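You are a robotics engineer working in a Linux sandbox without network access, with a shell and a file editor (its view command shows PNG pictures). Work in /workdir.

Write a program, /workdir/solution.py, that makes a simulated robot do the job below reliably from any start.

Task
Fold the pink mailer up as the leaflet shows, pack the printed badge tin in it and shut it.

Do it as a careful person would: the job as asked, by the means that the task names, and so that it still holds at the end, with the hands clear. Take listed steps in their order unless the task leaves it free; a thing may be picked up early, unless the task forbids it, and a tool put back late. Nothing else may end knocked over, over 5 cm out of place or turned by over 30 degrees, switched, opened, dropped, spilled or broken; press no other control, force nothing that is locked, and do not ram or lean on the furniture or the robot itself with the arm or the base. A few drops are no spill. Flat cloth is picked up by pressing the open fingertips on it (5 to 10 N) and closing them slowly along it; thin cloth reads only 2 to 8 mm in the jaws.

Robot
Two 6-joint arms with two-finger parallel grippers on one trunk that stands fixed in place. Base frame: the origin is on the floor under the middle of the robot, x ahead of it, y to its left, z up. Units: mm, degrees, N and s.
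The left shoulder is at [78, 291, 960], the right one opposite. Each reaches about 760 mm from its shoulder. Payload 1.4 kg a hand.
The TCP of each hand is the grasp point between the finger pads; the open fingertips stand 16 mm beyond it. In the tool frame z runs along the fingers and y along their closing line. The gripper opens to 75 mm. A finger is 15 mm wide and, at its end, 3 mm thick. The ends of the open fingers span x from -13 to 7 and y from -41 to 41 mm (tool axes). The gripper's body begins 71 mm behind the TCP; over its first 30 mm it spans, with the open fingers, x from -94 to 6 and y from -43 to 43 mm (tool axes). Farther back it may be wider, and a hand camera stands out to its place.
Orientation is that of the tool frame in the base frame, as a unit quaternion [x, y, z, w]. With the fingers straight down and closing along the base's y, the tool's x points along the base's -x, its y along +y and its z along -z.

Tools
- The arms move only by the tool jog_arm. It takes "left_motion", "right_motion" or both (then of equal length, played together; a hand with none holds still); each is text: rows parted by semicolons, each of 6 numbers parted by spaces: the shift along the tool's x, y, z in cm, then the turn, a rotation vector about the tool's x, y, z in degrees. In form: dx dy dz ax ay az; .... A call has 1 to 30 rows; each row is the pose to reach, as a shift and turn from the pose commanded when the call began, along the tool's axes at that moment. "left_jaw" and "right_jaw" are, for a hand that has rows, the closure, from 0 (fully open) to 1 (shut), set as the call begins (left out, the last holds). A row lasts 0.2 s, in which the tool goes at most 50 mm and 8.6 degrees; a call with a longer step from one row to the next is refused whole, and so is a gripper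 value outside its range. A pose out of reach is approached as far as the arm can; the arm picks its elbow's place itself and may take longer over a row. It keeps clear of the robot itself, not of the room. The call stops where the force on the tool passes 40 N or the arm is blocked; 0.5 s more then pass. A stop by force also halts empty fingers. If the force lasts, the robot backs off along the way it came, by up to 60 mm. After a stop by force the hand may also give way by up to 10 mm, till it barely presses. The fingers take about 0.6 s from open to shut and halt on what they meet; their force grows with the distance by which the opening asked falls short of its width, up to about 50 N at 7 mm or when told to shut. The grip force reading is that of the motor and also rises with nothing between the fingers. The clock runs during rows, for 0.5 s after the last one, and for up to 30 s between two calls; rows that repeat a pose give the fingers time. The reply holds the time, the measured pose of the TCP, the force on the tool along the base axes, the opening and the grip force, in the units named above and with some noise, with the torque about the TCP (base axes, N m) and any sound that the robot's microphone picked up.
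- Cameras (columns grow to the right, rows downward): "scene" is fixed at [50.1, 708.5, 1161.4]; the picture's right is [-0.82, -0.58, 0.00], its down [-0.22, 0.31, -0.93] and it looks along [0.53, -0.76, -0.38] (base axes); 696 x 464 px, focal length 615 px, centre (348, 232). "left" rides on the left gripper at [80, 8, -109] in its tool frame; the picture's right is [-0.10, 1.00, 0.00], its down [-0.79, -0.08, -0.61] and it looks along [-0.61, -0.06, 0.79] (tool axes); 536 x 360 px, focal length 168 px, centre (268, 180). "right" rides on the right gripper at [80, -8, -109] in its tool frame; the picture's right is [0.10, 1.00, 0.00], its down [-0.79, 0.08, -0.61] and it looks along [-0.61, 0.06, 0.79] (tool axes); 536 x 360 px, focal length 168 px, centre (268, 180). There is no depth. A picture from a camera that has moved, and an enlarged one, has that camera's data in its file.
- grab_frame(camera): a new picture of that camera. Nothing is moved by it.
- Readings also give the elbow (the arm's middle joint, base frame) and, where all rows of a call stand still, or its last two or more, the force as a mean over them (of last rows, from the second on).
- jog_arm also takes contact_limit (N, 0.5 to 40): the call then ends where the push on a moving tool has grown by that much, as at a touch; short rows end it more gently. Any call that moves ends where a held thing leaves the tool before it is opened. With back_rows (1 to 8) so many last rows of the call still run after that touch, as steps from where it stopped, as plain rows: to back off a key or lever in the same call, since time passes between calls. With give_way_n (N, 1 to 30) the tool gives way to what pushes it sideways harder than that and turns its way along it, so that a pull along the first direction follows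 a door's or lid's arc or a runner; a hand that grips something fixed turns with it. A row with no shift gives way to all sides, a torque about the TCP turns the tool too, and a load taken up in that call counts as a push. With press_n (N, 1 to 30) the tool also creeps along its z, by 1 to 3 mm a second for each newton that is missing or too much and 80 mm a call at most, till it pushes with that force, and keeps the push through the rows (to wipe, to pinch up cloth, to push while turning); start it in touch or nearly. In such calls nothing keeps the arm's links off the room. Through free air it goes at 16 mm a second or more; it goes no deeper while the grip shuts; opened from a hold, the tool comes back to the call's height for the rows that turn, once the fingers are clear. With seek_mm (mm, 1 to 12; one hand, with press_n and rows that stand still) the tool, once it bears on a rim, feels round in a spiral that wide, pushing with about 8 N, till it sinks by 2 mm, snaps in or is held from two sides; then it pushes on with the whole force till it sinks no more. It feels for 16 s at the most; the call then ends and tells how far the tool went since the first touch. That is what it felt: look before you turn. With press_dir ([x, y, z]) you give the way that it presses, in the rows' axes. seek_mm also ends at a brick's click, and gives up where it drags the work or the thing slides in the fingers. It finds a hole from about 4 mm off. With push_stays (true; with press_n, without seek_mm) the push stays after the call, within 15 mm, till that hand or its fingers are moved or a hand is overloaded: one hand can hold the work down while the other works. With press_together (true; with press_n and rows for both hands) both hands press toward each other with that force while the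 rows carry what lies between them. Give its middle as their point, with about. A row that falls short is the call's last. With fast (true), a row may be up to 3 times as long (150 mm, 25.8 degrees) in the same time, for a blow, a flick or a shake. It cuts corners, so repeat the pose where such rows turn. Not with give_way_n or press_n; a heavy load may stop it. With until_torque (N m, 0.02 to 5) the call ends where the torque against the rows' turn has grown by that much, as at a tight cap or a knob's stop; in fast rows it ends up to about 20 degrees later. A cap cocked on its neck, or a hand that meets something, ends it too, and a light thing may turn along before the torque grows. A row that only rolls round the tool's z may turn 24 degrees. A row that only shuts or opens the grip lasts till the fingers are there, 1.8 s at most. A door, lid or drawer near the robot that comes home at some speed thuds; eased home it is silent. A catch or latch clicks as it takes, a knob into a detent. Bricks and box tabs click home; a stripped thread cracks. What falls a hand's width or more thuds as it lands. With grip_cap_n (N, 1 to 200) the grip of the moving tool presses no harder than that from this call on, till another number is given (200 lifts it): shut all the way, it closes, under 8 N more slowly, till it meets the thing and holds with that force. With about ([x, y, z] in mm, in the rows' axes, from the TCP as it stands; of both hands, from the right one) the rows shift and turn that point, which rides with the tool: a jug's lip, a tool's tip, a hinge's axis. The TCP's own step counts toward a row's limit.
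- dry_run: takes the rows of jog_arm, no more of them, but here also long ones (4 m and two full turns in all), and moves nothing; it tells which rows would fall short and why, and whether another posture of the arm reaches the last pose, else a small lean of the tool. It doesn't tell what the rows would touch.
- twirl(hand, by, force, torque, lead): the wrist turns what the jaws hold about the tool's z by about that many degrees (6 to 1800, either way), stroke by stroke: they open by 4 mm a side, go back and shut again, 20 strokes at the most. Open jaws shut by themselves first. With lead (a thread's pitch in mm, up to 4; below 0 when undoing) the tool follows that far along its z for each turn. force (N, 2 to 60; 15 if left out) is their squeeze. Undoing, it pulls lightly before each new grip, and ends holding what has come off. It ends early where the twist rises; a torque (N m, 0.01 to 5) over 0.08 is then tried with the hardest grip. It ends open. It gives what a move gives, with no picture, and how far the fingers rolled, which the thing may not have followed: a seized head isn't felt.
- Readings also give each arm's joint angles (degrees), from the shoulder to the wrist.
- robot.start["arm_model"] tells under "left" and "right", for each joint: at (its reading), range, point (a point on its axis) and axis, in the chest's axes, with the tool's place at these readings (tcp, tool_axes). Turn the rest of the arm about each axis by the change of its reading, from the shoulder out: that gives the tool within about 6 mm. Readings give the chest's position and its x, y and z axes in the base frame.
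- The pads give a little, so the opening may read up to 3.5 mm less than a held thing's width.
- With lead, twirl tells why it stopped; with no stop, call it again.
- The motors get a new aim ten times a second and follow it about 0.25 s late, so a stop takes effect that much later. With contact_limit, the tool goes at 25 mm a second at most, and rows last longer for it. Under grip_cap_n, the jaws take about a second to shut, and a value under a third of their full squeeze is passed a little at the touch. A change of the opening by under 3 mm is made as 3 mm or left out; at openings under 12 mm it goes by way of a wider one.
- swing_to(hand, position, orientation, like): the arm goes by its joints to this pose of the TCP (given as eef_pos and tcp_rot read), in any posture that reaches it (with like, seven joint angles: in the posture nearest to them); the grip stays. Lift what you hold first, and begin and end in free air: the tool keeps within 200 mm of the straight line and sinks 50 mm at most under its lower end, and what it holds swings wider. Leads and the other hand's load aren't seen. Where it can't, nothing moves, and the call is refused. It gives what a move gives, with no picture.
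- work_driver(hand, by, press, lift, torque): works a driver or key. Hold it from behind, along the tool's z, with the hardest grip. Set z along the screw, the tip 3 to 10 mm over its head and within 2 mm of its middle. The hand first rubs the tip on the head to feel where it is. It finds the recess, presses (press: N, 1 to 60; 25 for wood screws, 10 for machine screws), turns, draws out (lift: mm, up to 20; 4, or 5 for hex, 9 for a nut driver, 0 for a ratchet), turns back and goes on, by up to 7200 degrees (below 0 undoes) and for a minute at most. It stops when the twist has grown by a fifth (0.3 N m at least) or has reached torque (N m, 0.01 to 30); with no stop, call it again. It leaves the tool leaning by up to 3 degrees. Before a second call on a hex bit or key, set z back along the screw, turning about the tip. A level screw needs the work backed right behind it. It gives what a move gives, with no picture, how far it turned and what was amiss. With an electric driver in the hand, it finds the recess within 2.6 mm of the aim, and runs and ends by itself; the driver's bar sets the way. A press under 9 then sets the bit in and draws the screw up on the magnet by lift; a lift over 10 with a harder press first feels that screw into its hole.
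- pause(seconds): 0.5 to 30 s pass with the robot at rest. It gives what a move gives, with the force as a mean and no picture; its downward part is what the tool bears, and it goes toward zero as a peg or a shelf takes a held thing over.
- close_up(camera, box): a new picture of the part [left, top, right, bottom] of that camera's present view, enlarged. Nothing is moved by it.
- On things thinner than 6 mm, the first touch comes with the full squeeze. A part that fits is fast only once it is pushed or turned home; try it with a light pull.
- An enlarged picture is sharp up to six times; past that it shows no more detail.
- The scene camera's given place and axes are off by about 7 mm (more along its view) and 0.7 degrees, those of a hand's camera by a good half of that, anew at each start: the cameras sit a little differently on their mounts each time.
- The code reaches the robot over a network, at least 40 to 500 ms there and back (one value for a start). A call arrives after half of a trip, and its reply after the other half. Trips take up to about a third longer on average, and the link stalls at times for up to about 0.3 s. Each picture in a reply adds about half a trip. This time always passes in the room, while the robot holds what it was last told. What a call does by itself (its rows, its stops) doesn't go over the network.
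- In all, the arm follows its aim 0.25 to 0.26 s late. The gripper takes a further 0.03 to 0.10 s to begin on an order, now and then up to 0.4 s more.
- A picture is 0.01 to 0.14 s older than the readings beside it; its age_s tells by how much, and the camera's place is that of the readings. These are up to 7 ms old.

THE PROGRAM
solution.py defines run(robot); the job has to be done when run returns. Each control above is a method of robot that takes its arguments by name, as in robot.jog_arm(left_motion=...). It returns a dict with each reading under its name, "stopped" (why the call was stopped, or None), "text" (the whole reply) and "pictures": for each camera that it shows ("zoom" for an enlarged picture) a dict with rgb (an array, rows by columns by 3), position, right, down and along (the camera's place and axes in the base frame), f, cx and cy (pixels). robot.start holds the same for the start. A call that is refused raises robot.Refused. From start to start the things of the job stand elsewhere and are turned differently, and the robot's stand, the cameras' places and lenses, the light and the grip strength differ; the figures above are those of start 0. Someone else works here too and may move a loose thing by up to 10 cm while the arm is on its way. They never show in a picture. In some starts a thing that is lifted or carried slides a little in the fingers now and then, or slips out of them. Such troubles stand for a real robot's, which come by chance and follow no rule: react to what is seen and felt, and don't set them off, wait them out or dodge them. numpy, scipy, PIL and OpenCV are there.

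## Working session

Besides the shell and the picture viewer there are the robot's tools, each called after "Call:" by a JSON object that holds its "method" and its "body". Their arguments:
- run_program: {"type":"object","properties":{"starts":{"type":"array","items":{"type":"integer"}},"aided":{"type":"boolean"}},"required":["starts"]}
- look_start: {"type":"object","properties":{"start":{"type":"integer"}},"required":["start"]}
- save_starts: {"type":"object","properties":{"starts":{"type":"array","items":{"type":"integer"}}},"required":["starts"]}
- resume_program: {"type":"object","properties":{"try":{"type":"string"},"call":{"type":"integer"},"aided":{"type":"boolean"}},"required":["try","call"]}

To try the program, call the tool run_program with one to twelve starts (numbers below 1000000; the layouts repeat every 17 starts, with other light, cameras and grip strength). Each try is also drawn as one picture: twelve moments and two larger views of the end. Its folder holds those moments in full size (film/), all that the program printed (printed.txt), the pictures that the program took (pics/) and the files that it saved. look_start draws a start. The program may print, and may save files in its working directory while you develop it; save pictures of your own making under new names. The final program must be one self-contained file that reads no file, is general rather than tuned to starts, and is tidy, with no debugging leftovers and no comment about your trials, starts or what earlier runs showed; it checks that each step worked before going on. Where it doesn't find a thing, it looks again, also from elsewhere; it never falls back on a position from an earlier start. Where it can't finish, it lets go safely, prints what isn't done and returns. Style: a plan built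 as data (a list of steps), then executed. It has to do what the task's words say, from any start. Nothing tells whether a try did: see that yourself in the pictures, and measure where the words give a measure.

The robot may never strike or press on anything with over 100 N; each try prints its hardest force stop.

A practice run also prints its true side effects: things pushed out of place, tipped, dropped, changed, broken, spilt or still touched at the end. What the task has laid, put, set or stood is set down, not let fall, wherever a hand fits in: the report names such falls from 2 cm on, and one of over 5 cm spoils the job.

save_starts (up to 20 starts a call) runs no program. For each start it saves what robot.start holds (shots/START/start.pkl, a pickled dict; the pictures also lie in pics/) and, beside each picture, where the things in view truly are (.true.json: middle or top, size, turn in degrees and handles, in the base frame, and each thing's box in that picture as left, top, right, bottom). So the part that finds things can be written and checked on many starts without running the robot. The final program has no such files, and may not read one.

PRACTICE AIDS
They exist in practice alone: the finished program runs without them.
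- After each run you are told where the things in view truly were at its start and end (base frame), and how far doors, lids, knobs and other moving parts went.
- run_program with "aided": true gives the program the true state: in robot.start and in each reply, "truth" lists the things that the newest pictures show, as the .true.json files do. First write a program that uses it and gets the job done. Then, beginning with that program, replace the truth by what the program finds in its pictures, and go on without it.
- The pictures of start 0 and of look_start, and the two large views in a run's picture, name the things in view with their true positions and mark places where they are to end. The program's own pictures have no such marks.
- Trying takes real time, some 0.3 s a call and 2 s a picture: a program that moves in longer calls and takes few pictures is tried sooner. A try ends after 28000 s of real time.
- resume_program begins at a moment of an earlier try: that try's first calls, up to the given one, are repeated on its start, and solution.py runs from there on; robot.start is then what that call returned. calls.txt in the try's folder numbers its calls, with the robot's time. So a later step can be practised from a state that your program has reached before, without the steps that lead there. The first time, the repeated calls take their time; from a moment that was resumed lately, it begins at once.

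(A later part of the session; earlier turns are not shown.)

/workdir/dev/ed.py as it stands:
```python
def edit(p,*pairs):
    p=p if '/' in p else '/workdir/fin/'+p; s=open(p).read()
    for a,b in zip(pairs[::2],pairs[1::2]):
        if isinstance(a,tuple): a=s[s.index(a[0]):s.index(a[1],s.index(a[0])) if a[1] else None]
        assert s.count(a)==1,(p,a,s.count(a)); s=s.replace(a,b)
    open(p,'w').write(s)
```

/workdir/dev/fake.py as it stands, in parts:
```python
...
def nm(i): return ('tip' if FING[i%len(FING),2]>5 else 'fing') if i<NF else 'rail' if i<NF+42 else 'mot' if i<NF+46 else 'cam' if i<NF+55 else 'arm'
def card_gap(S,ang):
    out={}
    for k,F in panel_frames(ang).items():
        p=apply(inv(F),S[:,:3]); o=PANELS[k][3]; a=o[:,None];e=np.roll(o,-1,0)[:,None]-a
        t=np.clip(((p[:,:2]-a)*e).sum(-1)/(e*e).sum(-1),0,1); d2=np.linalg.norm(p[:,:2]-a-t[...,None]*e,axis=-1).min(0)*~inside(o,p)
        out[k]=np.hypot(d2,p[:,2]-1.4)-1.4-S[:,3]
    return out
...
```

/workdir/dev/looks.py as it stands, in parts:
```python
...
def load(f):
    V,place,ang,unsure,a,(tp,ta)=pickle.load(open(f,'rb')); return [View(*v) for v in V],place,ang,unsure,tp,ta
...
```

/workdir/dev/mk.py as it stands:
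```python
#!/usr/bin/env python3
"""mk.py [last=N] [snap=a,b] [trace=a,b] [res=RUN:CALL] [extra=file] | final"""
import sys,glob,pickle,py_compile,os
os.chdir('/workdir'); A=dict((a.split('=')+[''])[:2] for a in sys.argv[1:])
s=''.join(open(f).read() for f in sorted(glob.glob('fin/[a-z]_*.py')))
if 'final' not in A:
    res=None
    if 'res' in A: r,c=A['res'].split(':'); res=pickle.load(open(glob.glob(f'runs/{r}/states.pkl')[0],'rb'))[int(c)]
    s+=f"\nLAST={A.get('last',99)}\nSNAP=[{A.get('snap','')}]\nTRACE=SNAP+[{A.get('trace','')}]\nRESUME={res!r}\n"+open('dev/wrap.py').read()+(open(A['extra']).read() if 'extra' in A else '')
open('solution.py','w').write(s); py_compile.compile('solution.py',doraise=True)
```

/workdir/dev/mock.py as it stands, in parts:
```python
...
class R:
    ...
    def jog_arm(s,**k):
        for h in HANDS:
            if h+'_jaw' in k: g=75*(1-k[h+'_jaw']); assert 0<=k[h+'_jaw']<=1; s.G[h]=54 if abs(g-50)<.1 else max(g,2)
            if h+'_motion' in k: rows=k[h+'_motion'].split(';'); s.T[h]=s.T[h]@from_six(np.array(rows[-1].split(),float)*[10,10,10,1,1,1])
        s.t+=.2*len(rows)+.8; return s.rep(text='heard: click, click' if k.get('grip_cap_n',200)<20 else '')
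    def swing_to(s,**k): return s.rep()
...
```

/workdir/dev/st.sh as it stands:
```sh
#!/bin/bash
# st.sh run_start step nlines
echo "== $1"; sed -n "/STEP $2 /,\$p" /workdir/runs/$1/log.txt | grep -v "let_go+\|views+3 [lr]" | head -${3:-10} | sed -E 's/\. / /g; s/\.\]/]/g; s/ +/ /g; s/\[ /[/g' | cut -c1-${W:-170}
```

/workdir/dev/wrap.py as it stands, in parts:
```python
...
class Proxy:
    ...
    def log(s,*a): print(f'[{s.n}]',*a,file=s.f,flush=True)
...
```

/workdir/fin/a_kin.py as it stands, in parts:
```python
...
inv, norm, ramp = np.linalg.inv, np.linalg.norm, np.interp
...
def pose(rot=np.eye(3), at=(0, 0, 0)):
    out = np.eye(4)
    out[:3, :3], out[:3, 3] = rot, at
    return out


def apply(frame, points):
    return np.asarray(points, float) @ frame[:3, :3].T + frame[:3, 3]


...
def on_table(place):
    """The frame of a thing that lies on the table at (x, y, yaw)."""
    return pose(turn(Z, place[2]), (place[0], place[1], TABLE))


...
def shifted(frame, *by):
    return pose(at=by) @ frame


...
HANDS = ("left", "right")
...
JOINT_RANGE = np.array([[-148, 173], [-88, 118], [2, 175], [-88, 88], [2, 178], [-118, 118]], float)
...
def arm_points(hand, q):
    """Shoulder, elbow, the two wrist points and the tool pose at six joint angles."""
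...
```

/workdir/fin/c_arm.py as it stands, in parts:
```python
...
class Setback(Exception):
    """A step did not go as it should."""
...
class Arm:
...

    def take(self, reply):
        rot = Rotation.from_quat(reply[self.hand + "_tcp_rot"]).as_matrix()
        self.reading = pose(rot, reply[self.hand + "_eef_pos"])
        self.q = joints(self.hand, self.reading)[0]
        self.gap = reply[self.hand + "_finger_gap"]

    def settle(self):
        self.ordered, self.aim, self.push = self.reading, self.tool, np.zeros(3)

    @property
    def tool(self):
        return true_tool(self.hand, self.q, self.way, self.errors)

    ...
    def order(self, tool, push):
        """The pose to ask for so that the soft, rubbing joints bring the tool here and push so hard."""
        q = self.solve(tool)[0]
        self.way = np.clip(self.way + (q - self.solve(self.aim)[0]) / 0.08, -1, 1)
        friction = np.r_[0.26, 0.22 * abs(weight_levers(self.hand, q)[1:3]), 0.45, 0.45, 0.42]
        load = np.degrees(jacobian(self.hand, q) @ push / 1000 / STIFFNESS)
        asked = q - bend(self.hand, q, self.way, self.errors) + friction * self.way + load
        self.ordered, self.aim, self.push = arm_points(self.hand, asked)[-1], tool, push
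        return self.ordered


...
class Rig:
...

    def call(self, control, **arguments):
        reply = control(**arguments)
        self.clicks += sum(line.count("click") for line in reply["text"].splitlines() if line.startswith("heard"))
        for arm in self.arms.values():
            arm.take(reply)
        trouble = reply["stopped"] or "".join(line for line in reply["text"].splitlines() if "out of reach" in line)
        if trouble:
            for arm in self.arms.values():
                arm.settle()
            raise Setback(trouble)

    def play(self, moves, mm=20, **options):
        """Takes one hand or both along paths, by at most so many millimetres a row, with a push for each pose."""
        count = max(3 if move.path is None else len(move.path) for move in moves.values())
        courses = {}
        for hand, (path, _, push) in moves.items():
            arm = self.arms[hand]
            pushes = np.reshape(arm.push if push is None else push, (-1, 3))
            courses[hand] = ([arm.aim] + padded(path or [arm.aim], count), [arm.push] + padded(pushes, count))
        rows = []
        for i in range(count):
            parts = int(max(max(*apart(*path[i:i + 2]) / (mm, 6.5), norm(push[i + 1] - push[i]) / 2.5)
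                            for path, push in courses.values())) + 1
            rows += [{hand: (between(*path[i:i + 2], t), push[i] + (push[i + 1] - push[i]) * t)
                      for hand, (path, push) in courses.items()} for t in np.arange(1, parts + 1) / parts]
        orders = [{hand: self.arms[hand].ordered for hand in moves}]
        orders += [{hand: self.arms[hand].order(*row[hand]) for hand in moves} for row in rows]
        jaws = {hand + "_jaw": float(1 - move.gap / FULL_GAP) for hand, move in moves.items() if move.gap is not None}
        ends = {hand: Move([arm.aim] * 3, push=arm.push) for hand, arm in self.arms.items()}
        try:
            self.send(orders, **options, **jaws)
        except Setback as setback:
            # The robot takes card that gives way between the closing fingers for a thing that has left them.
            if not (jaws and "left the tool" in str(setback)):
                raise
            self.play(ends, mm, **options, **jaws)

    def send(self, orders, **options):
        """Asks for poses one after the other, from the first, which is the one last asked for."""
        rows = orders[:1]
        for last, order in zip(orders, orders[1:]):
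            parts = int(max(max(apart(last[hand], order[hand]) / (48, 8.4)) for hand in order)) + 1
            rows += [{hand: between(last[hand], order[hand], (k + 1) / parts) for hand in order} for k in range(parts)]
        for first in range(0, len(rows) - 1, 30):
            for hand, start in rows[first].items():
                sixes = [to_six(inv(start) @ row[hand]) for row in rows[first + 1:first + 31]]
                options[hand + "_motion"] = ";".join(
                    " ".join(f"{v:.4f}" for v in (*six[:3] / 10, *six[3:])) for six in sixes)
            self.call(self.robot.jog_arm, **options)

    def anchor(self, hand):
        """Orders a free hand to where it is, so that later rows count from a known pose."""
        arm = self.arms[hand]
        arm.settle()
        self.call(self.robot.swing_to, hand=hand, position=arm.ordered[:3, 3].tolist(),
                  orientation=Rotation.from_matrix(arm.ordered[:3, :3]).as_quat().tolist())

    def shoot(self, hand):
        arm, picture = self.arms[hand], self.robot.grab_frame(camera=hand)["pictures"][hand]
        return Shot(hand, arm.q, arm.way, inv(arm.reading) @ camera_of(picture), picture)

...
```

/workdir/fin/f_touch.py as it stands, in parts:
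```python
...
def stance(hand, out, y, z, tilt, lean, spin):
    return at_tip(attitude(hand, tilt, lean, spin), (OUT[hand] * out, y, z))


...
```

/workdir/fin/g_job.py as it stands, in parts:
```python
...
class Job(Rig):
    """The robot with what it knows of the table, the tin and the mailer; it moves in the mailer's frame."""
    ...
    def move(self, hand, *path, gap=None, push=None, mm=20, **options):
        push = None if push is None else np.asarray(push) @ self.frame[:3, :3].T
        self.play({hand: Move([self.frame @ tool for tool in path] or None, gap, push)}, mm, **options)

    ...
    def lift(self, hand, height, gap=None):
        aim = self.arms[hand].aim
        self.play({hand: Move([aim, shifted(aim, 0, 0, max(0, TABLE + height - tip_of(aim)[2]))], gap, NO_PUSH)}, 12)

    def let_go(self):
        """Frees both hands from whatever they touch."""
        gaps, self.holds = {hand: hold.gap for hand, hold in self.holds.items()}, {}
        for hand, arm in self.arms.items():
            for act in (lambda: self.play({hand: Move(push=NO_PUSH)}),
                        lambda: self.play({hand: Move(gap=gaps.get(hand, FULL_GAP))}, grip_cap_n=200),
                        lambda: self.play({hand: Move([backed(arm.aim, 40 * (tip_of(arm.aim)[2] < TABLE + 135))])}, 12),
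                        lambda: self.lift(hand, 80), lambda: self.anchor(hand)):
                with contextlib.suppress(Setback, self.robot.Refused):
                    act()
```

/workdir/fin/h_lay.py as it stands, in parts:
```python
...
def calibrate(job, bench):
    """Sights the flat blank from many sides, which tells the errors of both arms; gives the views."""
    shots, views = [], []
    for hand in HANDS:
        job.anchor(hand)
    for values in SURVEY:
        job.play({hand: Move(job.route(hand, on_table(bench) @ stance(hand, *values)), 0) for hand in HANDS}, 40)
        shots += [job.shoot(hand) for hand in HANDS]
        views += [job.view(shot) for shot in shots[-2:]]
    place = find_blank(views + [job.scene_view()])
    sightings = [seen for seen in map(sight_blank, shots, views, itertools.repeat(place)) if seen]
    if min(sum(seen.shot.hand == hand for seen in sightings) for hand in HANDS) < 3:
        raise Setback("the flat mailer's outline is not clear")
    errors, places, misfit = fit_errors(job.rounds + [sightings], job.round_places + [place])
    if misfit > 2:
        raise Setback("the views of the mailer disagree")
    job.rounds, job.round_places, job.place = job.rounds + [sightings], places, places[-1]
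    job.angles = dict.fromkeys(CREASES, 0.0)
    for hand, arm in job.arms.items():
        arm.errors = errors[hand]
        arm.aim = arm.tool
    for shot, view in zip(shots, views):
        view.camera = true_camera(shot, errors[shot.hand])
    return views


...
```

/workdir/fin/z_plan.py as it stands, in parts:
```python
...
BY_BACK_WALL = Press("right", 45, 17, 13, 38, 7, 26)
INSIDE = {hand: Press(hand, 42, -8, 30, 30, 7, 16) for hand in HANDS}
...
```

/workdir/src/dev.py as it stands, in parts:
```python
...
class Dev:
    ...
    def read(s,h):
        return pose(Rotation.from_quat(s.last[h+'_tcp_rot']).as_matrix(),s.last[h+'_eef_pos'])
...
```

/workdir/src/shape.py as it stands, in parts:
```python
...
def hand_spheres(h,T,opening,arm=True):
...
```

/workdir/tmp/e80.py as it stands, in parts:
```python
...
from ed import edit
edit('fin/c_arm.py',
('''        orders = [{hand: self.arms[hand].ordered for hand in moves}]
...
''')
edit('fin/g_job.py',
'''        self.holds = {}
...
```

```bash
cd /workdir && cat > dev/ang.sh <<'EOF'
#!/bin/bash
# ang.sh RUN first last [grep] : compact look lines between steps
for R in $(ls -dv /workdir/runs/$1_*); do echo -n "${R##*start}: "; sed -n "/STEP $2 /,/STEP $(($3+1)) /p" $R/log.txt | grep -E "${4:-look|STEP}" | sed -E 's/\. / /g; s/\.\]/]/g; s/ +/ /g; s/\[ /[/g; s/^\[[0-9]+\] //; s/STEP ([0-9]+) .*/S\1/; s/look\[[^]]*\] \[[^]]*\] (err \[[^]]*\])?/|/; s/ (lfe|rfe|lbe|rbe)=[-0-9]+(\([-0-9]+\))?//g' | cut -c1-110 | tr '\n' ' ' | sed -E 's/ +/ /g'; echo; done
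EOF
chmod +x dev/ang.sh; dev/ang.sh 057 28 33 "look|STEP|crease_tuck|shut_lid|reach_lid"; dev/ang.sh 052 28 33 "look|STEP|crease_tuck|shut_lid|reach_lid"; echo; dev/ang.sh 059 6 19 | cut -c1-330; dev/ang.sh 059 23 28
```

```text
0: S28 | tuck=19 lw=93(88) rw=85(90) S29 | tuck=85 lw=94(88) rw=85(90) S30 | lw=94(88) rw=85(90) S31 | lw=88 | lid=37 tuck=81 S32 | lid=83 tuck=87 S33 | lid=90 
1: 
3: 
5: 
6: S28 | tuck=24 S29 | tuck=82 S30 | S31 | lw=86 | lid=36 tuck=79 S32 | lid=92 tuck=85 S33 
7: 
8: S28 | tuck=27 lw=92(88) rw=83(88) S29 crease_tuck+22 r aim [15 14 102] err [8 1 -8] push [0 2 -6] gap 0.0 | tuck=76 lw=93(88) S30 | lw=93(88) rw=83(88) S31 | lw=87 | lid=36 S32 | lid=92 tuck=84 S33 
9: S28 | tuck=23 S29 crease_tuck+22 r aim [15 13 102] err [8 2 -10] push [0 2 -6] gap 0.0 | tuck=80 lw=94(90) S30 | S31 | lw=88 | lid=37 tuck=77 S32 | lid=91 tuck=85 S33 
2: 
11: S28 | lt=85(81) rw=62 S29 | rw=86 S30 | tuck=25 S31 | tuck=89 S32 | S33 | tuck=89(79) lw=87 | lid=37 tuck=78 S34 
13: 
15: S28 | tuck=-6 lw=90 rw=61 rt=85(80) ri=106(100) S29 | rw=84(87) rt=85(80) ri=105(100) S30 | tuck=25 rt=85(80) ri=105(100) S31 | tuck=96 lw=92(88) rw=83(87) rt=86(80) ri=106(100) S32 | lw=92(88) lt=77(81) rt=85(80) ri=106(100) S33 | tuck=97(80) lw=86 lt=75(81) rt=85(80) ri=106(100) | lid=36 tuck=99(80) lt=75(81) rt=84(80) ri=107(100) S34 

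1: S6 | back=96 S7 | | back=82 lid=-6 tuck=-5(0) lw=-1 | S8 | | front=19 S9 | front=43 S10 | front=50 S11 | front=87 S12 | front=70 rw=-5(-1) S13 | back=93 rw=-5(-1) | back=80 rw=-5(-1) S14 | rw=-1 | front=73 S15 | back=92 | back=72 S16 | front=87 back=92 S17 | | lo=23 S18 | ro=24 S19 | ro=89 rt=78(71) ri=99(108) | rt=90(86) ri=
2: S6 | back=97 S7 | | back=90 | S8 | back=85 | front=19 S9 | front=44 S10 | front=49 S11 | front=85 S12 | front=71 S13 | | back=79 S14 | rw=-1 | front=67 S15 | S16 | front=86 back=90 rw=1 S17 | | lo=23 S18 | ro=24 S19 | front=88 ro=89 rt=78(82) ri=99 | rt=90 ri=90 S20 
3: S6 | back=96 S7 | | back=80 lid=-1 lw=-0 | S8 | | front=20 S9 | front=49 S10 | S11 | front=88 S12 | front=70 S13 | back=90 | back=79 S14 | | front=74 S15 | back=88 | back=73 S16 | front=88 back=89 S17 | | lo=23 S18 | ro=24 S19 | ro=89 rt=78(82) ri=99 | rt=90 ri=90 S20 
4: 
5: S6 | back=96 S7 | | back=78 lid=-15(-18) tuck=-3 lw=-2 | | S8 | | front=20 S9 | front=47 S10 | front=50 S11 | front=87 S12 | front=73 S13 | S14 | | S15 | back=91 | back=74 S16 | front=89 back=96(92) lid=-18(-14) | | S17 | | back=90 lo=23 S18 | ro=22 S19 | ro=89 rt=78(82) ri=99 | rt=90 ri=90(87) S20 
7: S6 | back=95 S7 | | back=75 lid=-12(-16) tuck=-4(0) lw=0 | back=79 S8 | | front=20 S9 | front=44 S10 | front=50 S11 | front=87 S12 | front=72 S13 | S14 | | S15 | back=88 | back=74 S16 | front=88 back=93 lid=-11 S17 | | back=89 lo=24 S18 | ro=23 S19 | ro=88 rt=79(82) ri=99 | rt=90 ri=90 S20 
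10: S6 | back=97 S7 | | back=82 lid=10(-1) | lid=1 tuck=-0 S8 | | front=20 S9 | front=50 S10 | S11 | front=86 S12 | front=69 S13 | back=92 | back=79 S14 | rw=-1 | S15 | back=88 | back=78 S16 | front=87 back=90 S17 | | lo=24 S18 | ro=24 S19 | ro=89 rt=78(82) ri=99 | rt=90 ri=90 S20 
12: S6 | back=96 tuck=2 S7 | | back=76 lid=-14(-17) tuck=-1 lw=-1 | back=80 S8 | | front=20 S9 | front=47 S10 | front=51 S11 | front=87 S12 | front=71 S13 | S14 | | S15 | | back=74 S16 | front=87 back=95 lid=-14(-11) S17 | | back=90 lo=22 S18 | ro=22 S19 | ro=89 rt=78(81) ri=99 | rt=90 ri=90 S20 
13: S6 | back=96 S7 | | back=77 lid=-17 lw=-1 | back=81 | S8 | | front=20 S9 | front=49 S10 | S11 | front=87 S12 | front=76 S13 | back=92 | back=81 S14 | | front=73 S15 | lw=-7(-2) | back=73 S16 | front=89 back=96(92) lid=-18(-14) | | S17 | | lo=23 S18 | ro=24 S19 | ro=90 rt=78(81) ri=99 | rt=90 ri=90 S20 
14: S6 | back=97 S7 | | back=78 lid=-2 tuck=-4(-0) lw=-2 lt=-2 | S8 | | front=19 S9 | front=49 S10 | S11 | front=88 S12 | front=75 S13 | back=93 | back=79 S14 | rw=-2 | front=70 S15 | back=91 | back=79 S16 | front=89 back=92 rw=2 S17 | | lo=21 S18 | ro=24 S19 | ro=89 rt=78(82) ri=99 | rt=90 ri=90 S20 
16: S6 | back=97 S7 | | back=89 lid=-7 tuck=-1 lw=-2 li=-2(1) | S8 | | front=20 S9 | front=48 S10 | S11 | front=87 S12 | front=71 rw=-4(0) S13 | rw=-5(0) | back=81 rw=-4(0) S14 | rw=0 | S15 | back=93 tuck=-5 | back=73 S16 | front=88 back=85 S17 | tuck=-2 | lo=23 S18 | ro=25 S19 | back=95 | back=92 ro=50 rt=52(40) ri=53(63) | rt=
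1: S23 | tuck=-6 lw=61 rt=90(86) S24 | lw=86(89) rt=90(85) S25 | rt=90(85) | lw=90 rt=90(85) S26 | tuck=-9 lw=93(89) rw=61 rt=90(85) S27 | lw=94(89) rw=86(89) rt=90(85) S28 | tuck=28 lw=94(89) rt=90(85) S29 
2: S23 | lw=61 S24 | lw=85 S25 | | rw=5(1) S26 | tuck=11 rw=62 S27 | lw=91(87) rw=84(87) S28 | tuck=24 lw=92(87) S29 
3: S23 | tuck=-7 lw=62 S24 | lw=87 S25 | | S26 | tuck=-11 lw=94(89) rw=61(63) S27 | lw=95(89) rw=84(89) | lw=96(89) rw=86(93) S28 | tuck=20 lw=98(89) rw=86(93) S29 
4: 
5: S23 | TILT 31 tuck=-7 lw=65 rt=90(94) ri=90(85) 
7: S23 | lw=61 S24 | tuck=1 lw=87(91) S25 | | lw=91 S26 | tuck=-11 lw=94(91) rw=61 S27 | lw=95(91) rw=93(88) S28 | tuck=31 rw=89 S29 
10: S23 | lw=63 S24 | lw=87(90) S25 | | S26 | lid=-0 tuck=-1 rw=62 S27 | rw=85(89) S28 | tuck=21 rw=85(89) S29 
12: S23 | lw=61 S24 | lid=-12 lw=108(92) | lw=108(96) | lw=104(98) S25 | lw=99 | S26 | tuck=-5 rw=61 S27 | rw=85(88) S28 | tuck=37 S29 
13: S23 | rt=90(95) ri=90(84) | TILT 28 tuck=-6 lw=65 rt=90(95) ri=90(84) 
14: S23 | tuck=-6 lw=62 S24 | lw=83(88) | lw=89(92) S25 | | S26 | lw=95(92) rw=61 S27 | rw=85(88) S28 | tuck=17 S29 
16: 
```

```bash
cd /workdir && sed -n 1,62p fin/b_box.py; ls runs/059_start14/ | head -20; ls runs/059_start14/pics | tail -32 | tr '\n' ' '
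```

```text
# ---------------------------------------------------------------- the mailer's geometry
# Its frame: origin on the table under the middle of its floor, x to its right, y toward the lid.
# A crease's angle is 0 in the flat blank and 90 in the shut box.

BOARD = 2.8
OUT = {"left": -1.0, "right": 1.0}
Panel = namedtuple("Panel", "parent crease axis outline")


def both_halves(half):
    return half + [(-x, y) for x, y in reversed(half) if x]


def die_cut():
    """The panels of the flat blank, each after the one that it hangs on."""
    ear = [(91, 60.1), (139.2, 60.3), (143, 64.2), (143, 91.5), (117.4, 105.8), (91, 107.3)]
    wing = [(82.9, 112.6), (89.8, 114.2), (96.3, 117.5), (105.7, 125.7), (112.1, 133.6), (123.4, 152.5),
            (126.7, 160), (126.7, 197.9), (82.9, 213.4)]
    inner = [(153.3, 53.6), (204.8, 50.6), (204.8, 41.2), (207.8, 38.7), (207.8, 20.9), (204.8, 18.5)]
    outer = [(93.2, 56.5), (99.4, 58), (147.1, 58)]
    cut = {
        "floor": (None, (0, 0), (0, 0), both_halves([(93.2, -56.5), (93.2, 56.5)])),
        "front": ("floor", (0, -56.5), (0, -1), both_halves(
            [(0, -98.3), (4.7, -99.3), (9.6, -104), (10.9, -109.3), (91, -109.3), (91, -56.5)])),
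        "back": ("floor", (0, 56.5), (0, 1), both_halves([(91, 56.5), (91, 109.4)])),
        "lid": ("back", (0, 109.4), (0, 1), both_halves([(82.9, 109.4), (82.9, 219.9)])),
        "tuck": ("lid", (0, 219.1), (0, 1), both_halves(
            [(77.8, 219.9), (77.8, 246.4), (76.5, 253), (71.9, 260.1), (64.7, 265), (57.1, 266.8)])),
    }
    for side, s in OUT.items():
        for name, parent, crease, outline in (
                ("front ear", "front", 90.0, [(x, -y) for x, y in ear]),
                ("back ear", "back", 90.0, ear),
                ("wing", "lid", 81.9, wing),
                ("outer", "floor", 93.2, outer + [(x, -y) for x, y in reversed(outer)]),
                ("top", side + " outer", 146.3, [(147.1, 53.6), (153.3, 53.6), (153.3, -53.6), (147.1, -53.6)]),
                ("inner", side + " top", 153.3, inner + [(x, -y) for x, y in reversed(inner)])):
            cut[f"{side} {name}"] = (parent, (s * crease, 0), (s, 0), [(s * x, y) for x, y in outline])
    panels = {}
    for name, (parent, crease, way, outline) in cut.items():
        outline = np.array(outline, float)
        outline = outline[::int(np.sign(cv2.contourArea(outline.astype(np.float32), True)))]
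        panels[name] = Panel(parent, np.array([*crease, BOARD / 2]), np.array([way[1], -way[0], 0.0]), outline)
    return panels


PANELS = die_cut()
CREASES = list(PANELS)[1:]
SLOTS = [np.array([(-2.5, -11.8), (-2.5, 11.8), (2.5, 11.8), (2.5, -11.8)]) + (x, y)
         for x in (-87.2, 87.2) for y in (-29.8, 29.8)]


def panel_frames(angles):
    """For each panel, the move that takes it from the flat blank to its place at these crease angles."""
    frames = {"floor": np.eye(4)}
    for name in CREASES:
        parent, crease, axis, _ = PANELS[name]
        rot = turn(axis, angles.get(name, 0.0))
        frames[name] = frames[parent] @ pose(rot, crease - rot @ crease)
    return frames


calls.txt
film
film.png
log.txt
look045.pkl
look055.pkl
look091.pkl
look103.pkl
look114.pkl
look132.pkl
look140.pkl
look150.pkl
look153.pkl
look163.pkl
look177.pkl
look189.pkl
look205.pkl
look219.pkl
look243.pkl
look258.pkl
694_left.json 694_left.png 695_right.json 695_right.png 697_left.json 697_left.png 698_right.json 698_right.png 717_left.json 717_left.png 718_right.json 718_right.png 720_left.json 720_left.png 721_right.json 721_right.png 740_left.json 740_left.png 741_right.json 741_right.png 743_left.json 743_left.png 744_right.json 744_right.png 762_left.json 762_left.png 763_right.json 763_right.png 765_left.json 765_left.png 766_right.json 766_right.png 
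```

```bash
cd /workdir && cat > tmp/x_rebase.py <<'EOF'

def run(robot):
    job=Job(robot); job.place=np.array([400,70,-90.]); global PX; PX=Proxy(robot)
    def show(tag,r=None):
        q=robot.pause(seconds=1)
        print(tag,'|',(r or {}).get('stopped'),[l[:60] for l in (r or {'text':''})['text'].split('\n') if 'reach' in l],'|',*[(h[0],round(q[h+'_wrist_force'][2]),[round(v) for v in q[h+'_eef_pos']]) for h in HANDS])
        for a in job.arms.values(): a.take(q)
        return q
    def press():
        for h in HANDS:
            job.anchor(h)
        show('anchored')
        for h in HANDS:
            job.move(h,stance(h,250,0,40,20,0,90),gap=30); job.anchor(h); job.move(h,stance(h,250,0,2,20,0,90),mm=8); job.move(h,push=-12*Z)
        show('pressed')
    down=';'.join(f'0 0 {k*.6} 0 0 0' for k in range(1,25)); still=';'.join(['0 0 0 0 0 0']*24)
    press(); show('force L only',robot.jog_arm(left_motion=down))
    press(); show('force L, both rows',robot.jog_arm(left_motion=down,right_motion=still))
    spin=';'.join(f'0 0 {-min(k,8)} 0 0 {k*7.4}' for k in range(1,25))
    press(); show('reach L only',robot.jog_arm(left_motion=spin))
    press(); show('reach L, both rows',robot.jog_arm(left_motion=spin,right_motion=still))
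    for h in HANDS: job.anchor(h)
    show('anchored')
EOF
python3 dev/mk.py extra=tmp/x_rebase.py
```

```text
(no output)
```

Call:
{"method": "run_program", "body": {"starts": [1], "aided": true}}

```text
start 1: the program ran to its end; ended at 84 s after 59 calls; force stops 2, the hardest at 43 N; side effects: shop mailer is still touched; picture: runs/060_start1/film.png
truly, at the start (base frame, mm): pink mailer middle [372.0, 339.0, 741.0], turned -60.0 degrees; printed badge tin middle [361.0, -11.0, 752.0], turned -26.0 degrees; pink mailer inside top [375.0, 341.0, 743.0], turned -60.0 degrees; pink mailer left inner wall middle [282.0, 494.0, 741.0], turned to 0.0 degrees (shut 90.0, open 0.0); pink mailer left wall top middle [296.0, 469.0, 741.0], turned to 0.0 degrees (shut 90.0, open 0.0); pink mailer right front ear middle [359.0, 199.0, 741.0], turned to -0.0 degrees (shut 90.0, open 0.0); pink mailer left outer wall middle [311.0, 443.0, 741.0], turned to -0.0 degrees (shut 90.0, open 0.0); pink mailer left front ear middle [243.0, 397.0, 741.0], turned to -0.0 degrees (shut 90.0, open 0.0); pink mailer left back ear middle [385.0, 479.0, 741.0], turned to 0.0 degrees (shut 90.0, open 0.0); pink mailer right inner wall middle [462.0, 184.0, 741.0], turned to 0.0 degrees (shut 90.0, open 0.0); small yellow t-shirt middle [347.0, 858.0, 775.0], its own corners (two of the hem, then the upper outer ends) [[269.0, 851.0, 745.0], [341.0, 861.0, 745.0], [398.0, 757.0, 745.0], [293.0, 933.0, 745.0]], the middle of its top edge [432.0, 834.0, 749.0], 21% lying open; pink mailer right wall top middle [447.0, 210.0, 741.0], turned to 0.0 degrees (shut 90.0, open 0.0); pink mailer right outer wall middle [432.0, 236.0, 741.0], turned to -0.0 degrees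 (shut 90.0, open 0.0); pink mailer front wall middle [300.0, 298.0, 741.0], turned to 0.0 degrees (shut 90.0, open 0.0); pink mailer left lid wing middle [464.0, 510.0, 741.0], turned to 0.0 degrees (shut 90.0, open 0.0); shirt tote middle [452.0, 845.0, 770.0], turned -90.0 degrees
truly, at the end (base frame, mm): pink mailer middle [362.0, 349.0, 741.0], turned -61.0 degrees; printed badge tin middle [361.0, -11.0, 752.0], turned -26.0 degrees; pink mailer inside top [365.0, 351.0, 743.0], turned -61.0 degrees; pink mailer back wall middle [434.0, 389.0, 741.0], turned to -0.0 degrees (shut 90.0, open 0.0); pink mailer right outer wall middle [420.0, 244.0, 742.0], turned to 0.0 degrees (shut 90.0, open 0.0); pink mailer right back ear middle [489.0, 288.0, 742.0], turned to 0.0 degrees (shut 90.0, open 0.0); pink mailer front wall middle [289.0, 309.0, 742.0], turned to 0.0 degrees (shut 90.0, open 0.0); pink mailer right wall top middle [434.0, 218.0, 742.0], turned to -0.0 degrees (shut 90.0, open 0.0); pink mailer right front ear middle [346.0, 209.0, 742.0], turned to 0.0 degrees (shut 90.0, open 0.0); pink mailer right inner wall middle [449.0, 192.0, 742.0], turned to -0.0 degrees (shut 90.0, open 0.0); pink mailer lid middle [505.0, 429.0, 742.0], turned to 0.0 degrees (shut 90.0, open 0.0); pink mailer left outer wall middle [303.0, 454.0, 742.0], turned to 0.0 degrees (shut 90.0, open 0.0); pink mailer left back ear middle [377.0, 489.0, 742.0], turned to 0.0 degrees (shut 90.0, open 0.0); pink mailer right lid wing middle [556.0, 341.0, 742.0], turned to 0.0 degrees (shut 90.0, open 0.0); pink mailer left front ear middle [235.0, 410.0, 742.0], turned to 0.0 degrees (shut 90.0, open 0.0); pink mailer left wall top middle [289.0, 480.0, 742.0], turned to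 -0.0 degrees (shut 90.0, open 0.0)
truly, parts that move: pink mailer left inner wall turns from 90 (shut) to 0 (open) degrees: 0 at the start, 0 to 0 on the way, 0 at the end; pink mailer left wall top turns from 90 (shut) to 0 (open) degrees: 0 at the start, 0 to 0 on the way, -0 at the end; pink mailer right front ear turns from 90 (shut) to 0 (open) degrees: -0 at the start, -0 to -0 on the way, 0 at the end; pink mailer left outer wall turns from 90 (shut) to 0 (open) degrees: -0 at the start, -0 to -0 on the way, 0 at the end; pink mailer left front ear turns from 90 (shut) to 0 (open) degrees: -0 at the start, -0 to -0 on the way, 0 at the end; pink mailer left back ear turns from 90 (shut) to 0 (open) degrees: 0 at the start, 0 to 0 on the way, 0 at the end; pink mailer right inner wall turns from 90 (shut) to 0 (open) degrees: 0 at the start, 0 to 0 on the way, -0 at the end; pink mailer right wall top turns from 90 (shut) to 0 (open) degrees: 0 at the start, 0 to 0 on the way, -0 at the end
anchored | None [] | ('l', 0, [187, 624, 953]) ('r', 0, [272, 14, 954])
pressed | None [] | ('l', 13, [401, 324, 758]) ('r', 13, [402, -185, 757])
force L only | stopped in row 8 (left hand): the force on the tool passed its limit at 42 N (the readings are from after the stop); the commanded pose is now the measured one [] | ('l', 4, [397, 323, 759]) ('r', 1, [403, -184, 760])
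anchored | None [] | ('l', 0, [397, 323, 759]) ('r', 0, [403, -184, 760])
pressed | None [] | ('l', 14, [401, 327, 758]) ('r', 13, [402, -186, 757])
force L, both rows | stopped in row 8 (left hand): the force on the tool passed its limit at 43 N (the readings are from after the stop); the commanded pose is now the measured one [] | ('l', 5, [397, 325, 759]) ('r', 0, [404, -185, 760])
anchored | None [] | ('l', 1, [397, 325, 759]) ('r', 0, [404, -185, 760])
pressed | None [] | ('l', 13, [401, 327, 758]) ('r', 13, [402, -186, 758])
reach L only | None ['left hand out of reach, approached as far as the arm can: ro'] | ('l', 0, [392, 330, 760]) ('r', 13, [402, -186, 758])
anchored | None [] | ('l', 0, [393, 329, 761]) ('r', 3, [403, -185, 760])
pressed | None [] | ('l', 13, [401, 327, 758]) ('r', 12, [402, -186, 758])
reach L, both rows | None ['left hand out of reach, approached as far as the arm can: ro'] | ('l', 1, [389, 333, 760]) ('r', 13, [402, -186, 758])
anchored | None [] | ('l', 0, [390, 332, 761]) ('r', 2, [403, -185, 760])
```

```bash
cd /workdir; cat > tmp/e82.py <<'EOF'
import sys; sys.path.insert(0,'dev')
from ed import edit
edit('fin/c_arm.py',
('    def call(self, control','    def play('),
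'''    def take(self, reply):
        """Notes a reply's readings and sounds; gives why the call was cut short, if it was."""
        lines = reply["text"].splitlines()
        self.clicks += sum(line.count("click") for line in lines if line.startswith("heard"))
        for arm in self.arms.values():
            arm.take(reply)
        return reply["stopped"] or "".join(line for line in lines if "out of reach" in line)

''',
('            self.call(self.robot.jog_arm, **options)','    def shoot('),
'''            trouble = self.take(self.robot.jog_arm(**options))
            if trouble:
                self.anchor()
                raise Setback(trouble)

    def anchor(self):
        """Orders both hands to where they are, so that they stop pushing and later rows count from a known pose."""
        for hand, arm in self.arms.items():
            arm.settle()
            with contextlib.suppress(self.robot.Refused):
                self.take(self.robot.swing_to(hand=hand, position=arm.ordered[:3, 3].tolist(), like=arm.angles,
                                              orientation=Rotation.from_matrix(arm.ordered[:3, :3]).as_quat().tolist()))

''',
'''        self.gap = reply[self.hand + "_finger_gap"]''','''        self.gap, self.angles = reply[self.hand + "_finger_gap"], list(reply[self.hand + "_joint angles"])''',
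'''        self.ordered, self.aim, self.push = arm_points(self.hand, asked)[-1], tool, push
''','''        self.ordered = arm_points(self.hand, np.clip(asked, *(JOINT_RANGE + (1, -1)).T))[-1]
        self.aim, self.push = tool, push
''')
edit('fin/g_job.py','lambda: self.lift(hand, 80), lambda: self.anchor(hand)):','lambda: self.lift(hand, 80)):')
edit('fin/h_lay.py','''    for hand in HANDS:
        job.anchor(hand)
''','''    job.anchor()
''')
EOF
python3 tmp/e82.py; sed -n '/^JOINT_RANGE/,+1p;/^def joints/,/^def jacobian/p' fin/a_kin.py; cat src/shape.py | head -30; python3 - <<'EOF'
import pickle
d=pickle.load(open('/workdir/shots/1/start.pkl','rb')); print([k for k in d if 'joint' in k or 'angle' in k]); print([j['range'] for j in d['arm_model']['left']['joints']] if 'joints' in d['arm_model']['left'] else d['arm_model']['left'].keys())
EOF
```

```text
JOINT_RANGE = np.array([[-148, 173], [-88, 118], [2, 175], [-88, 88], [2, 178], [-118, 118]], float)
UPPER_ARM, FOREARM, FOREARM_RISE = 264.0, math.hypot(245, 60), math.atan2(60, 245)
def joints(hand, tool):
    """Joint angles that give a tool pose, and their least distance from a limit."""
    s = SIDE[hand]
    hub = apply(tool, WRIST_IN_TOOL) - [60, 300 * s, 960]
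    azimuth = math.degrees(math.atan2(hub[1], hub[0]))
    m = turn(Z, -azimuth) @ tool[:3, :3] @ HAND_DOWN
    pitch, lean, roll = math.atan2(m[0, 2], m[2, 2]), -math.asin(np.clip(m[1, 2], -1, 1)), math.atan2(m[1, 0], m[1, 1])
    out = math.hypot(hub[0], hub[1]) - 20 + WRIST_LINK * math.sin(pitch)
    up = hub[2] + WRIST_LINK * math.cos(pitch)
    lacking = math.hypot(out, up) - (UPPER_ARM + FOREARM - 2)
    bend = math.acos(np.clip((out ** 2 + up ** 2 - UPPER_ARM ** 2 - FOREARM ** 2) / (2 * UPPER_ARM * FOREARM), -1, 1))
    lift = math.atan2(out, up) - math.atan2(FOREARM * math.sin(bend), UPPER_ARM + FOREARM * math.cos(bend))
    elbow = bend + FOREARM_RISE
    q = np.degrees([0, lift, elbow, pitch - lift - elbow + math.pi, s * lean + math.pi / 2, s * roll])
    q[0] = -s * azimuth
    q[3] = (q[3] + 180) % 360 - 180
    return q, min((q - JOINT_RANGE[:, 0]).min(), (JOINT_RANGE[:, 1] - q).min(), -lacking / 2)


def jacobian(hand, q, in_tool=(0, 0, TIP)):
def finger_spheres():
    out=[]
    for z in (15,12,8,4,0,-5,-11,-18,-26,-34,-43,-52,-60):
        back=np.interp(z,[-62,-33,16],[-94,-48,-6]); th=np.interp(z,[-54,-11,16],[22,6.7,2])
        for x in np.linspace(5,back+1,max(3,int((6-back)/7))):
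            t=max(2,th*np.interp(x,[back,back/2,6],[.3,1,1]))
            out.append((min(x,6-t/2),t/2,z,t/2))
    return np.array(out)
FING=finger_spheres()
def hand_spheres(h,T,opening,arm=True):
    s=SIDE[h]; f=FING+[0,opening/2,0,0]
    P=list(f)+list(f*[1,-1,1,1])
    P+=[(x,y,-80,9) for x in np.linspace(-85,-3,7) for y in np.linspace(-34,34,6)]
    P+=[(-44,0,z,30) for z in (-105,-125,-145,-166)]
    P+=[(x,8*s,-122,7) for x in range(-10,80,12)]+[(88,8*s,-120,18)]
    P=np.array(P); P[:,:3]=apply(T,P[:,:3])
    if not arm: return P
    q=joints(h,T)[0]; sh,el,wr,hub,_=arm_points(h,q); ac=turn(Z,-s*q[0])[:,1]; fw=np.cross(ac,unit(wr-hub))
    E=[(*(hub+fw*50),32),(*(hub+fw*25),30),(*((hub+wr)/2),33),(*wr,36)]+[(*(wr+(el-wr)*t),34) for t in (.15,.3,.45,.6,.8,1)]
    return np.vstack([P,E])
def arms_gap(TL,gl,TR,gr):
    a=hand_spheres('left',TL,gl);b=hand_spheres('right',TR,gr)
    d=np.linalg.norm(a[:,None,:3]-b[None,:,:3],axis=-1)-a[:,None,3]-b[None,:,3]
    return d.min(),np.unravel_index(d.argmin(),d.shape)
['left_joint angles', 'right_joint angles']
dict_keys(['at', 'range', 'point', 'axis', 'slides', 'tcp', 'tool_axes'])
```

```bash
cd /workdir && cat > tmp/c80.py <<'EOF'
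import sys; sys.argv=['x']; __name__='x'
exec(open('dev/fake.py').read())
def clear(h,Ts,gap,ang,place=(400,40,-90),skip=('floor',)):
    F=on_table(place); best={}
    for T in Ts:
        S=hand_spheres(h,F@T,gap); S[:,:3]=apply(inv(F),S[:,:3])
        for k,d in card_gap(S,ang).items():
            if k in skip: continue
            j=d.argmin()
            if d[j]<best.get(k,(99,))[0]: best[k]=(d[j],nm(j))
    return ' '.join(f'{k}:{v[1]}={v[0]:.0f}' for k,v in best.items() if v[0]<15)
EOF
cat > tmp/c81.py <<'EOF'
exec(open('tmp/c80.py').read())
for H in (BY_BACK_WALL,BY_BACK_WALL._replace(lean=11),INSIDE['right'],INSIDE['left']):
  print(H)
  for b in (84,90,93):
    T=H.tool(None); print('  ',b,clear(H.hand,[shifted(T,0,0,z) for z in range(0,91,10)],H.gap,{'back':b}))
  print('   front156',clear(H.hand,[T],H.gap,{'back':84,'front':152}))
EOF
python3 tmp/c81.py
```

```text
Press(hand='right', out=45, y=17, gap=13, tilt=38, lean=7, force=26)
   84 tuck:arm=15 right wing:rail=13
   90 lid:rail=7 tuck:arm=-2 right wing:rail=5
   93 lid:rail=-2 tuck:arm=-8 right wing:rail=-3
   front156 front:fing=6 tuck:arm=15 right wing:rail=13
Press(hand='right', out=45, y=17, gap=13, tilt=38, lean=11, force=26)
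   84 
   90 lid:rail=14 tuck:arm=9 right wing:rail=11
   93 lid:rail=5 tuck:arm=1 right wing:rail=3
   front156 front:fing=3 right front ear:fing=14
Press(hand='right', out=42, y=-8, gap=30, tilt=30, lean=7, force=16)
   84 
   90 
   93 tuck:arm=7
   front156 front:fing=-4
Press(hand='left', out=42, y=-8, gap=30, tilt=30, lean=7, force=16)
   84 
   90 tuck:arm=12
   93 tuck:arm=1
   front156 front:fing=-4
```

```bash
cd /workdir && W=125 dev/st.sh 059_start16 19 32 | grep -v "square_walls\|take+"; W=125 dev/st.sh 059_start1 19 22 | grep "roll_side+\(2[5-9]\|3\)\|heard\|=="; W=125 dev/st.sh 059_start2 19 22 | grep "roll_side+\(2[5-9]\|3\)\|heard\|=="
```

```text
== 059_start16
[383] STEP 19 roll the right side over the ears and lock it t=854
[394] look[(0.94)] [415 39 -84] err [7 -2 -0] back=95
[395] roll_side+22 r aim [238 3 73] err [0 -3 -3] push [0 0 0] gap 62.2
[396] roll_side+23 r aim [226 3 23] err [0 -1 -1] push [0 0 0] gap 62.2
[399] roll_side+24 r aim [99 0 22] err [6 -1 -2] push [3 0 -1] gap 62.2
[400] roll_side+26 r aim [90 -0 18] err [-6 2 1] push [0 0 0] gap 30.5
[401] roll_side+27 l aim [-44 -9 12] err [-1 -3 -3] push [0 0 0] gap 30.0
[402] roll_side+30 r aim [90 -0 18] err [-4 2 2] push [0 0 0] gap 8.5
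[403] roll_side+31 r aim [90 -0 18] err [-4 2 2] push [0 0 0] gap 8.5
[404] roll_side+32 r aim [90 -0 18] err [-4 2 2] push [0 0 0] gap 9.0
[405] roll_side+34 r aim [90 0 14] err [0 -7 -10] push [0 0 -14] gap 9.2
[406] roll_side+35 r aim [90 -0 14] err [-0 -2 -7] push [0 0 0] gap 9.2
[407] roll_side+36 r aim [90 -0 14] err [-0 -2 -6] push [0 0 0] gap 74.5
[408] roll_side+37 r aim [90 -35 80] err [1 -2 1] push [0 0 0] gap 74.5
[409] roll_side+38 l aim [-44 -9 90] err [-0 -0 -0] push [0 0 0] gap 30.0
[415] look[(0.93)] [412 38 -85] err [7 -0 0] back=92 rfe=93(88) ro=50 rt=52(40) ri=53(63)
[419] roll_side+22 r aim [131 -0 118] err [-0 1 -2] push [0 0 0] gap 62.5
[420] roll_side+23 r aim [119 -0 68] err [2 -1 -2] push [0 0 0] gap 62.5
[421] roll_side+24 r aim [99 0 22] err [-7 0 26] push [3 -0 -1] gap 62.5
[422] roll_side+26 r aim [90 0 18] err [-7 5 31] push [0 0 0] gap 36.0
[423] roll_side+27 l aim [-42 -8 12] err [-2 4 0] push [0 0 0] gap 30.0
[424] roll_side+30 r aim [90 0 18] err [-23 22 33] push [0 0 0] gap 22.8
== 059_start1
[401] roll_side+26 r aim [90 0 18] err [-6 0 2] push [0 0 0] gap 30.4
[402] roll_side+27 l aim [-42 -8 12] err [-1 -2 -3] push [0 0 0] gap 30.1
[403] roll_side+30 r aim [90 -0 18] err [-3 1 2] push [0 0 0] gap 8.5
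[404] roll_side+31 r aim [90 -0 18] err [-3 1 2] push [0 0 0] gap 8.5
[405] roll_side+32 r aim [90 -0 18] err [-3 1 2] push [0 0 0] gap 9.2
[406] roll_side+34 r aim [90 0 14] err [-1 -6 -10] push [0 0 -14] gap 9.2
[407] roll_side+35 r aim [90 0 14] err [-1 -3 -6] push [0 0 0] gap 9.4
[408] roll_side+36 r aim [90 0 14] err [3 -2 -5] push [0 0 0] gap 74.7
[409] roll_side+37 r aim [90 -35 80] err [0 -0 -1] push [0 0 0] gap 74.7
[410] roll_side+38 l aim [-42 -8 90] err [-0 -0 -0] push [0 0 0] gap 30.1
[419] heard: click, click
== 059_start2
[416] roll_side+26 r aim [90 -0 18] err [-9 2 3] push [0 0 0] gap 29.9
[417] roll_side+27 l aim [-42 -8 12] err [-3 -4 -2] push [0 0 0] gap 29.9
[418] roll_side+30 r aim [90 -0 18] err [-7 3 4] push [0 0 0] gap 8.5
[419] roll_side+31 r aim [90 -0 18] err [-7 3 4] push [0 0 0] gap 8.5
[420] roll_side+32 r aim [90 -0 18] err [-7 3 4] push [0 0 0] gap 9.2
[421] heard: click, click
[421] roll_side+34 r aim [90 -0 14] err [-3 -4 -8] push [0 0 -14] gap 9.5
[422] roll_side+35 r aim [90 -0 14] err [-3 -1 -6] push [0 0 0] gap 9.5
[423] roll_side+36 r aim [90 -0 14] err [3 -0 -6] push [0 0 0] gap 75.1
[424] roll_side+37 r aim [90 -35 80] err [-0 -2 -1] push [0 0 0] gap 75.1
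[425] roll_side+38 l aim [-42 -8 90] err [-1 -1 -1] push [0 0 0] gap 29.9
```

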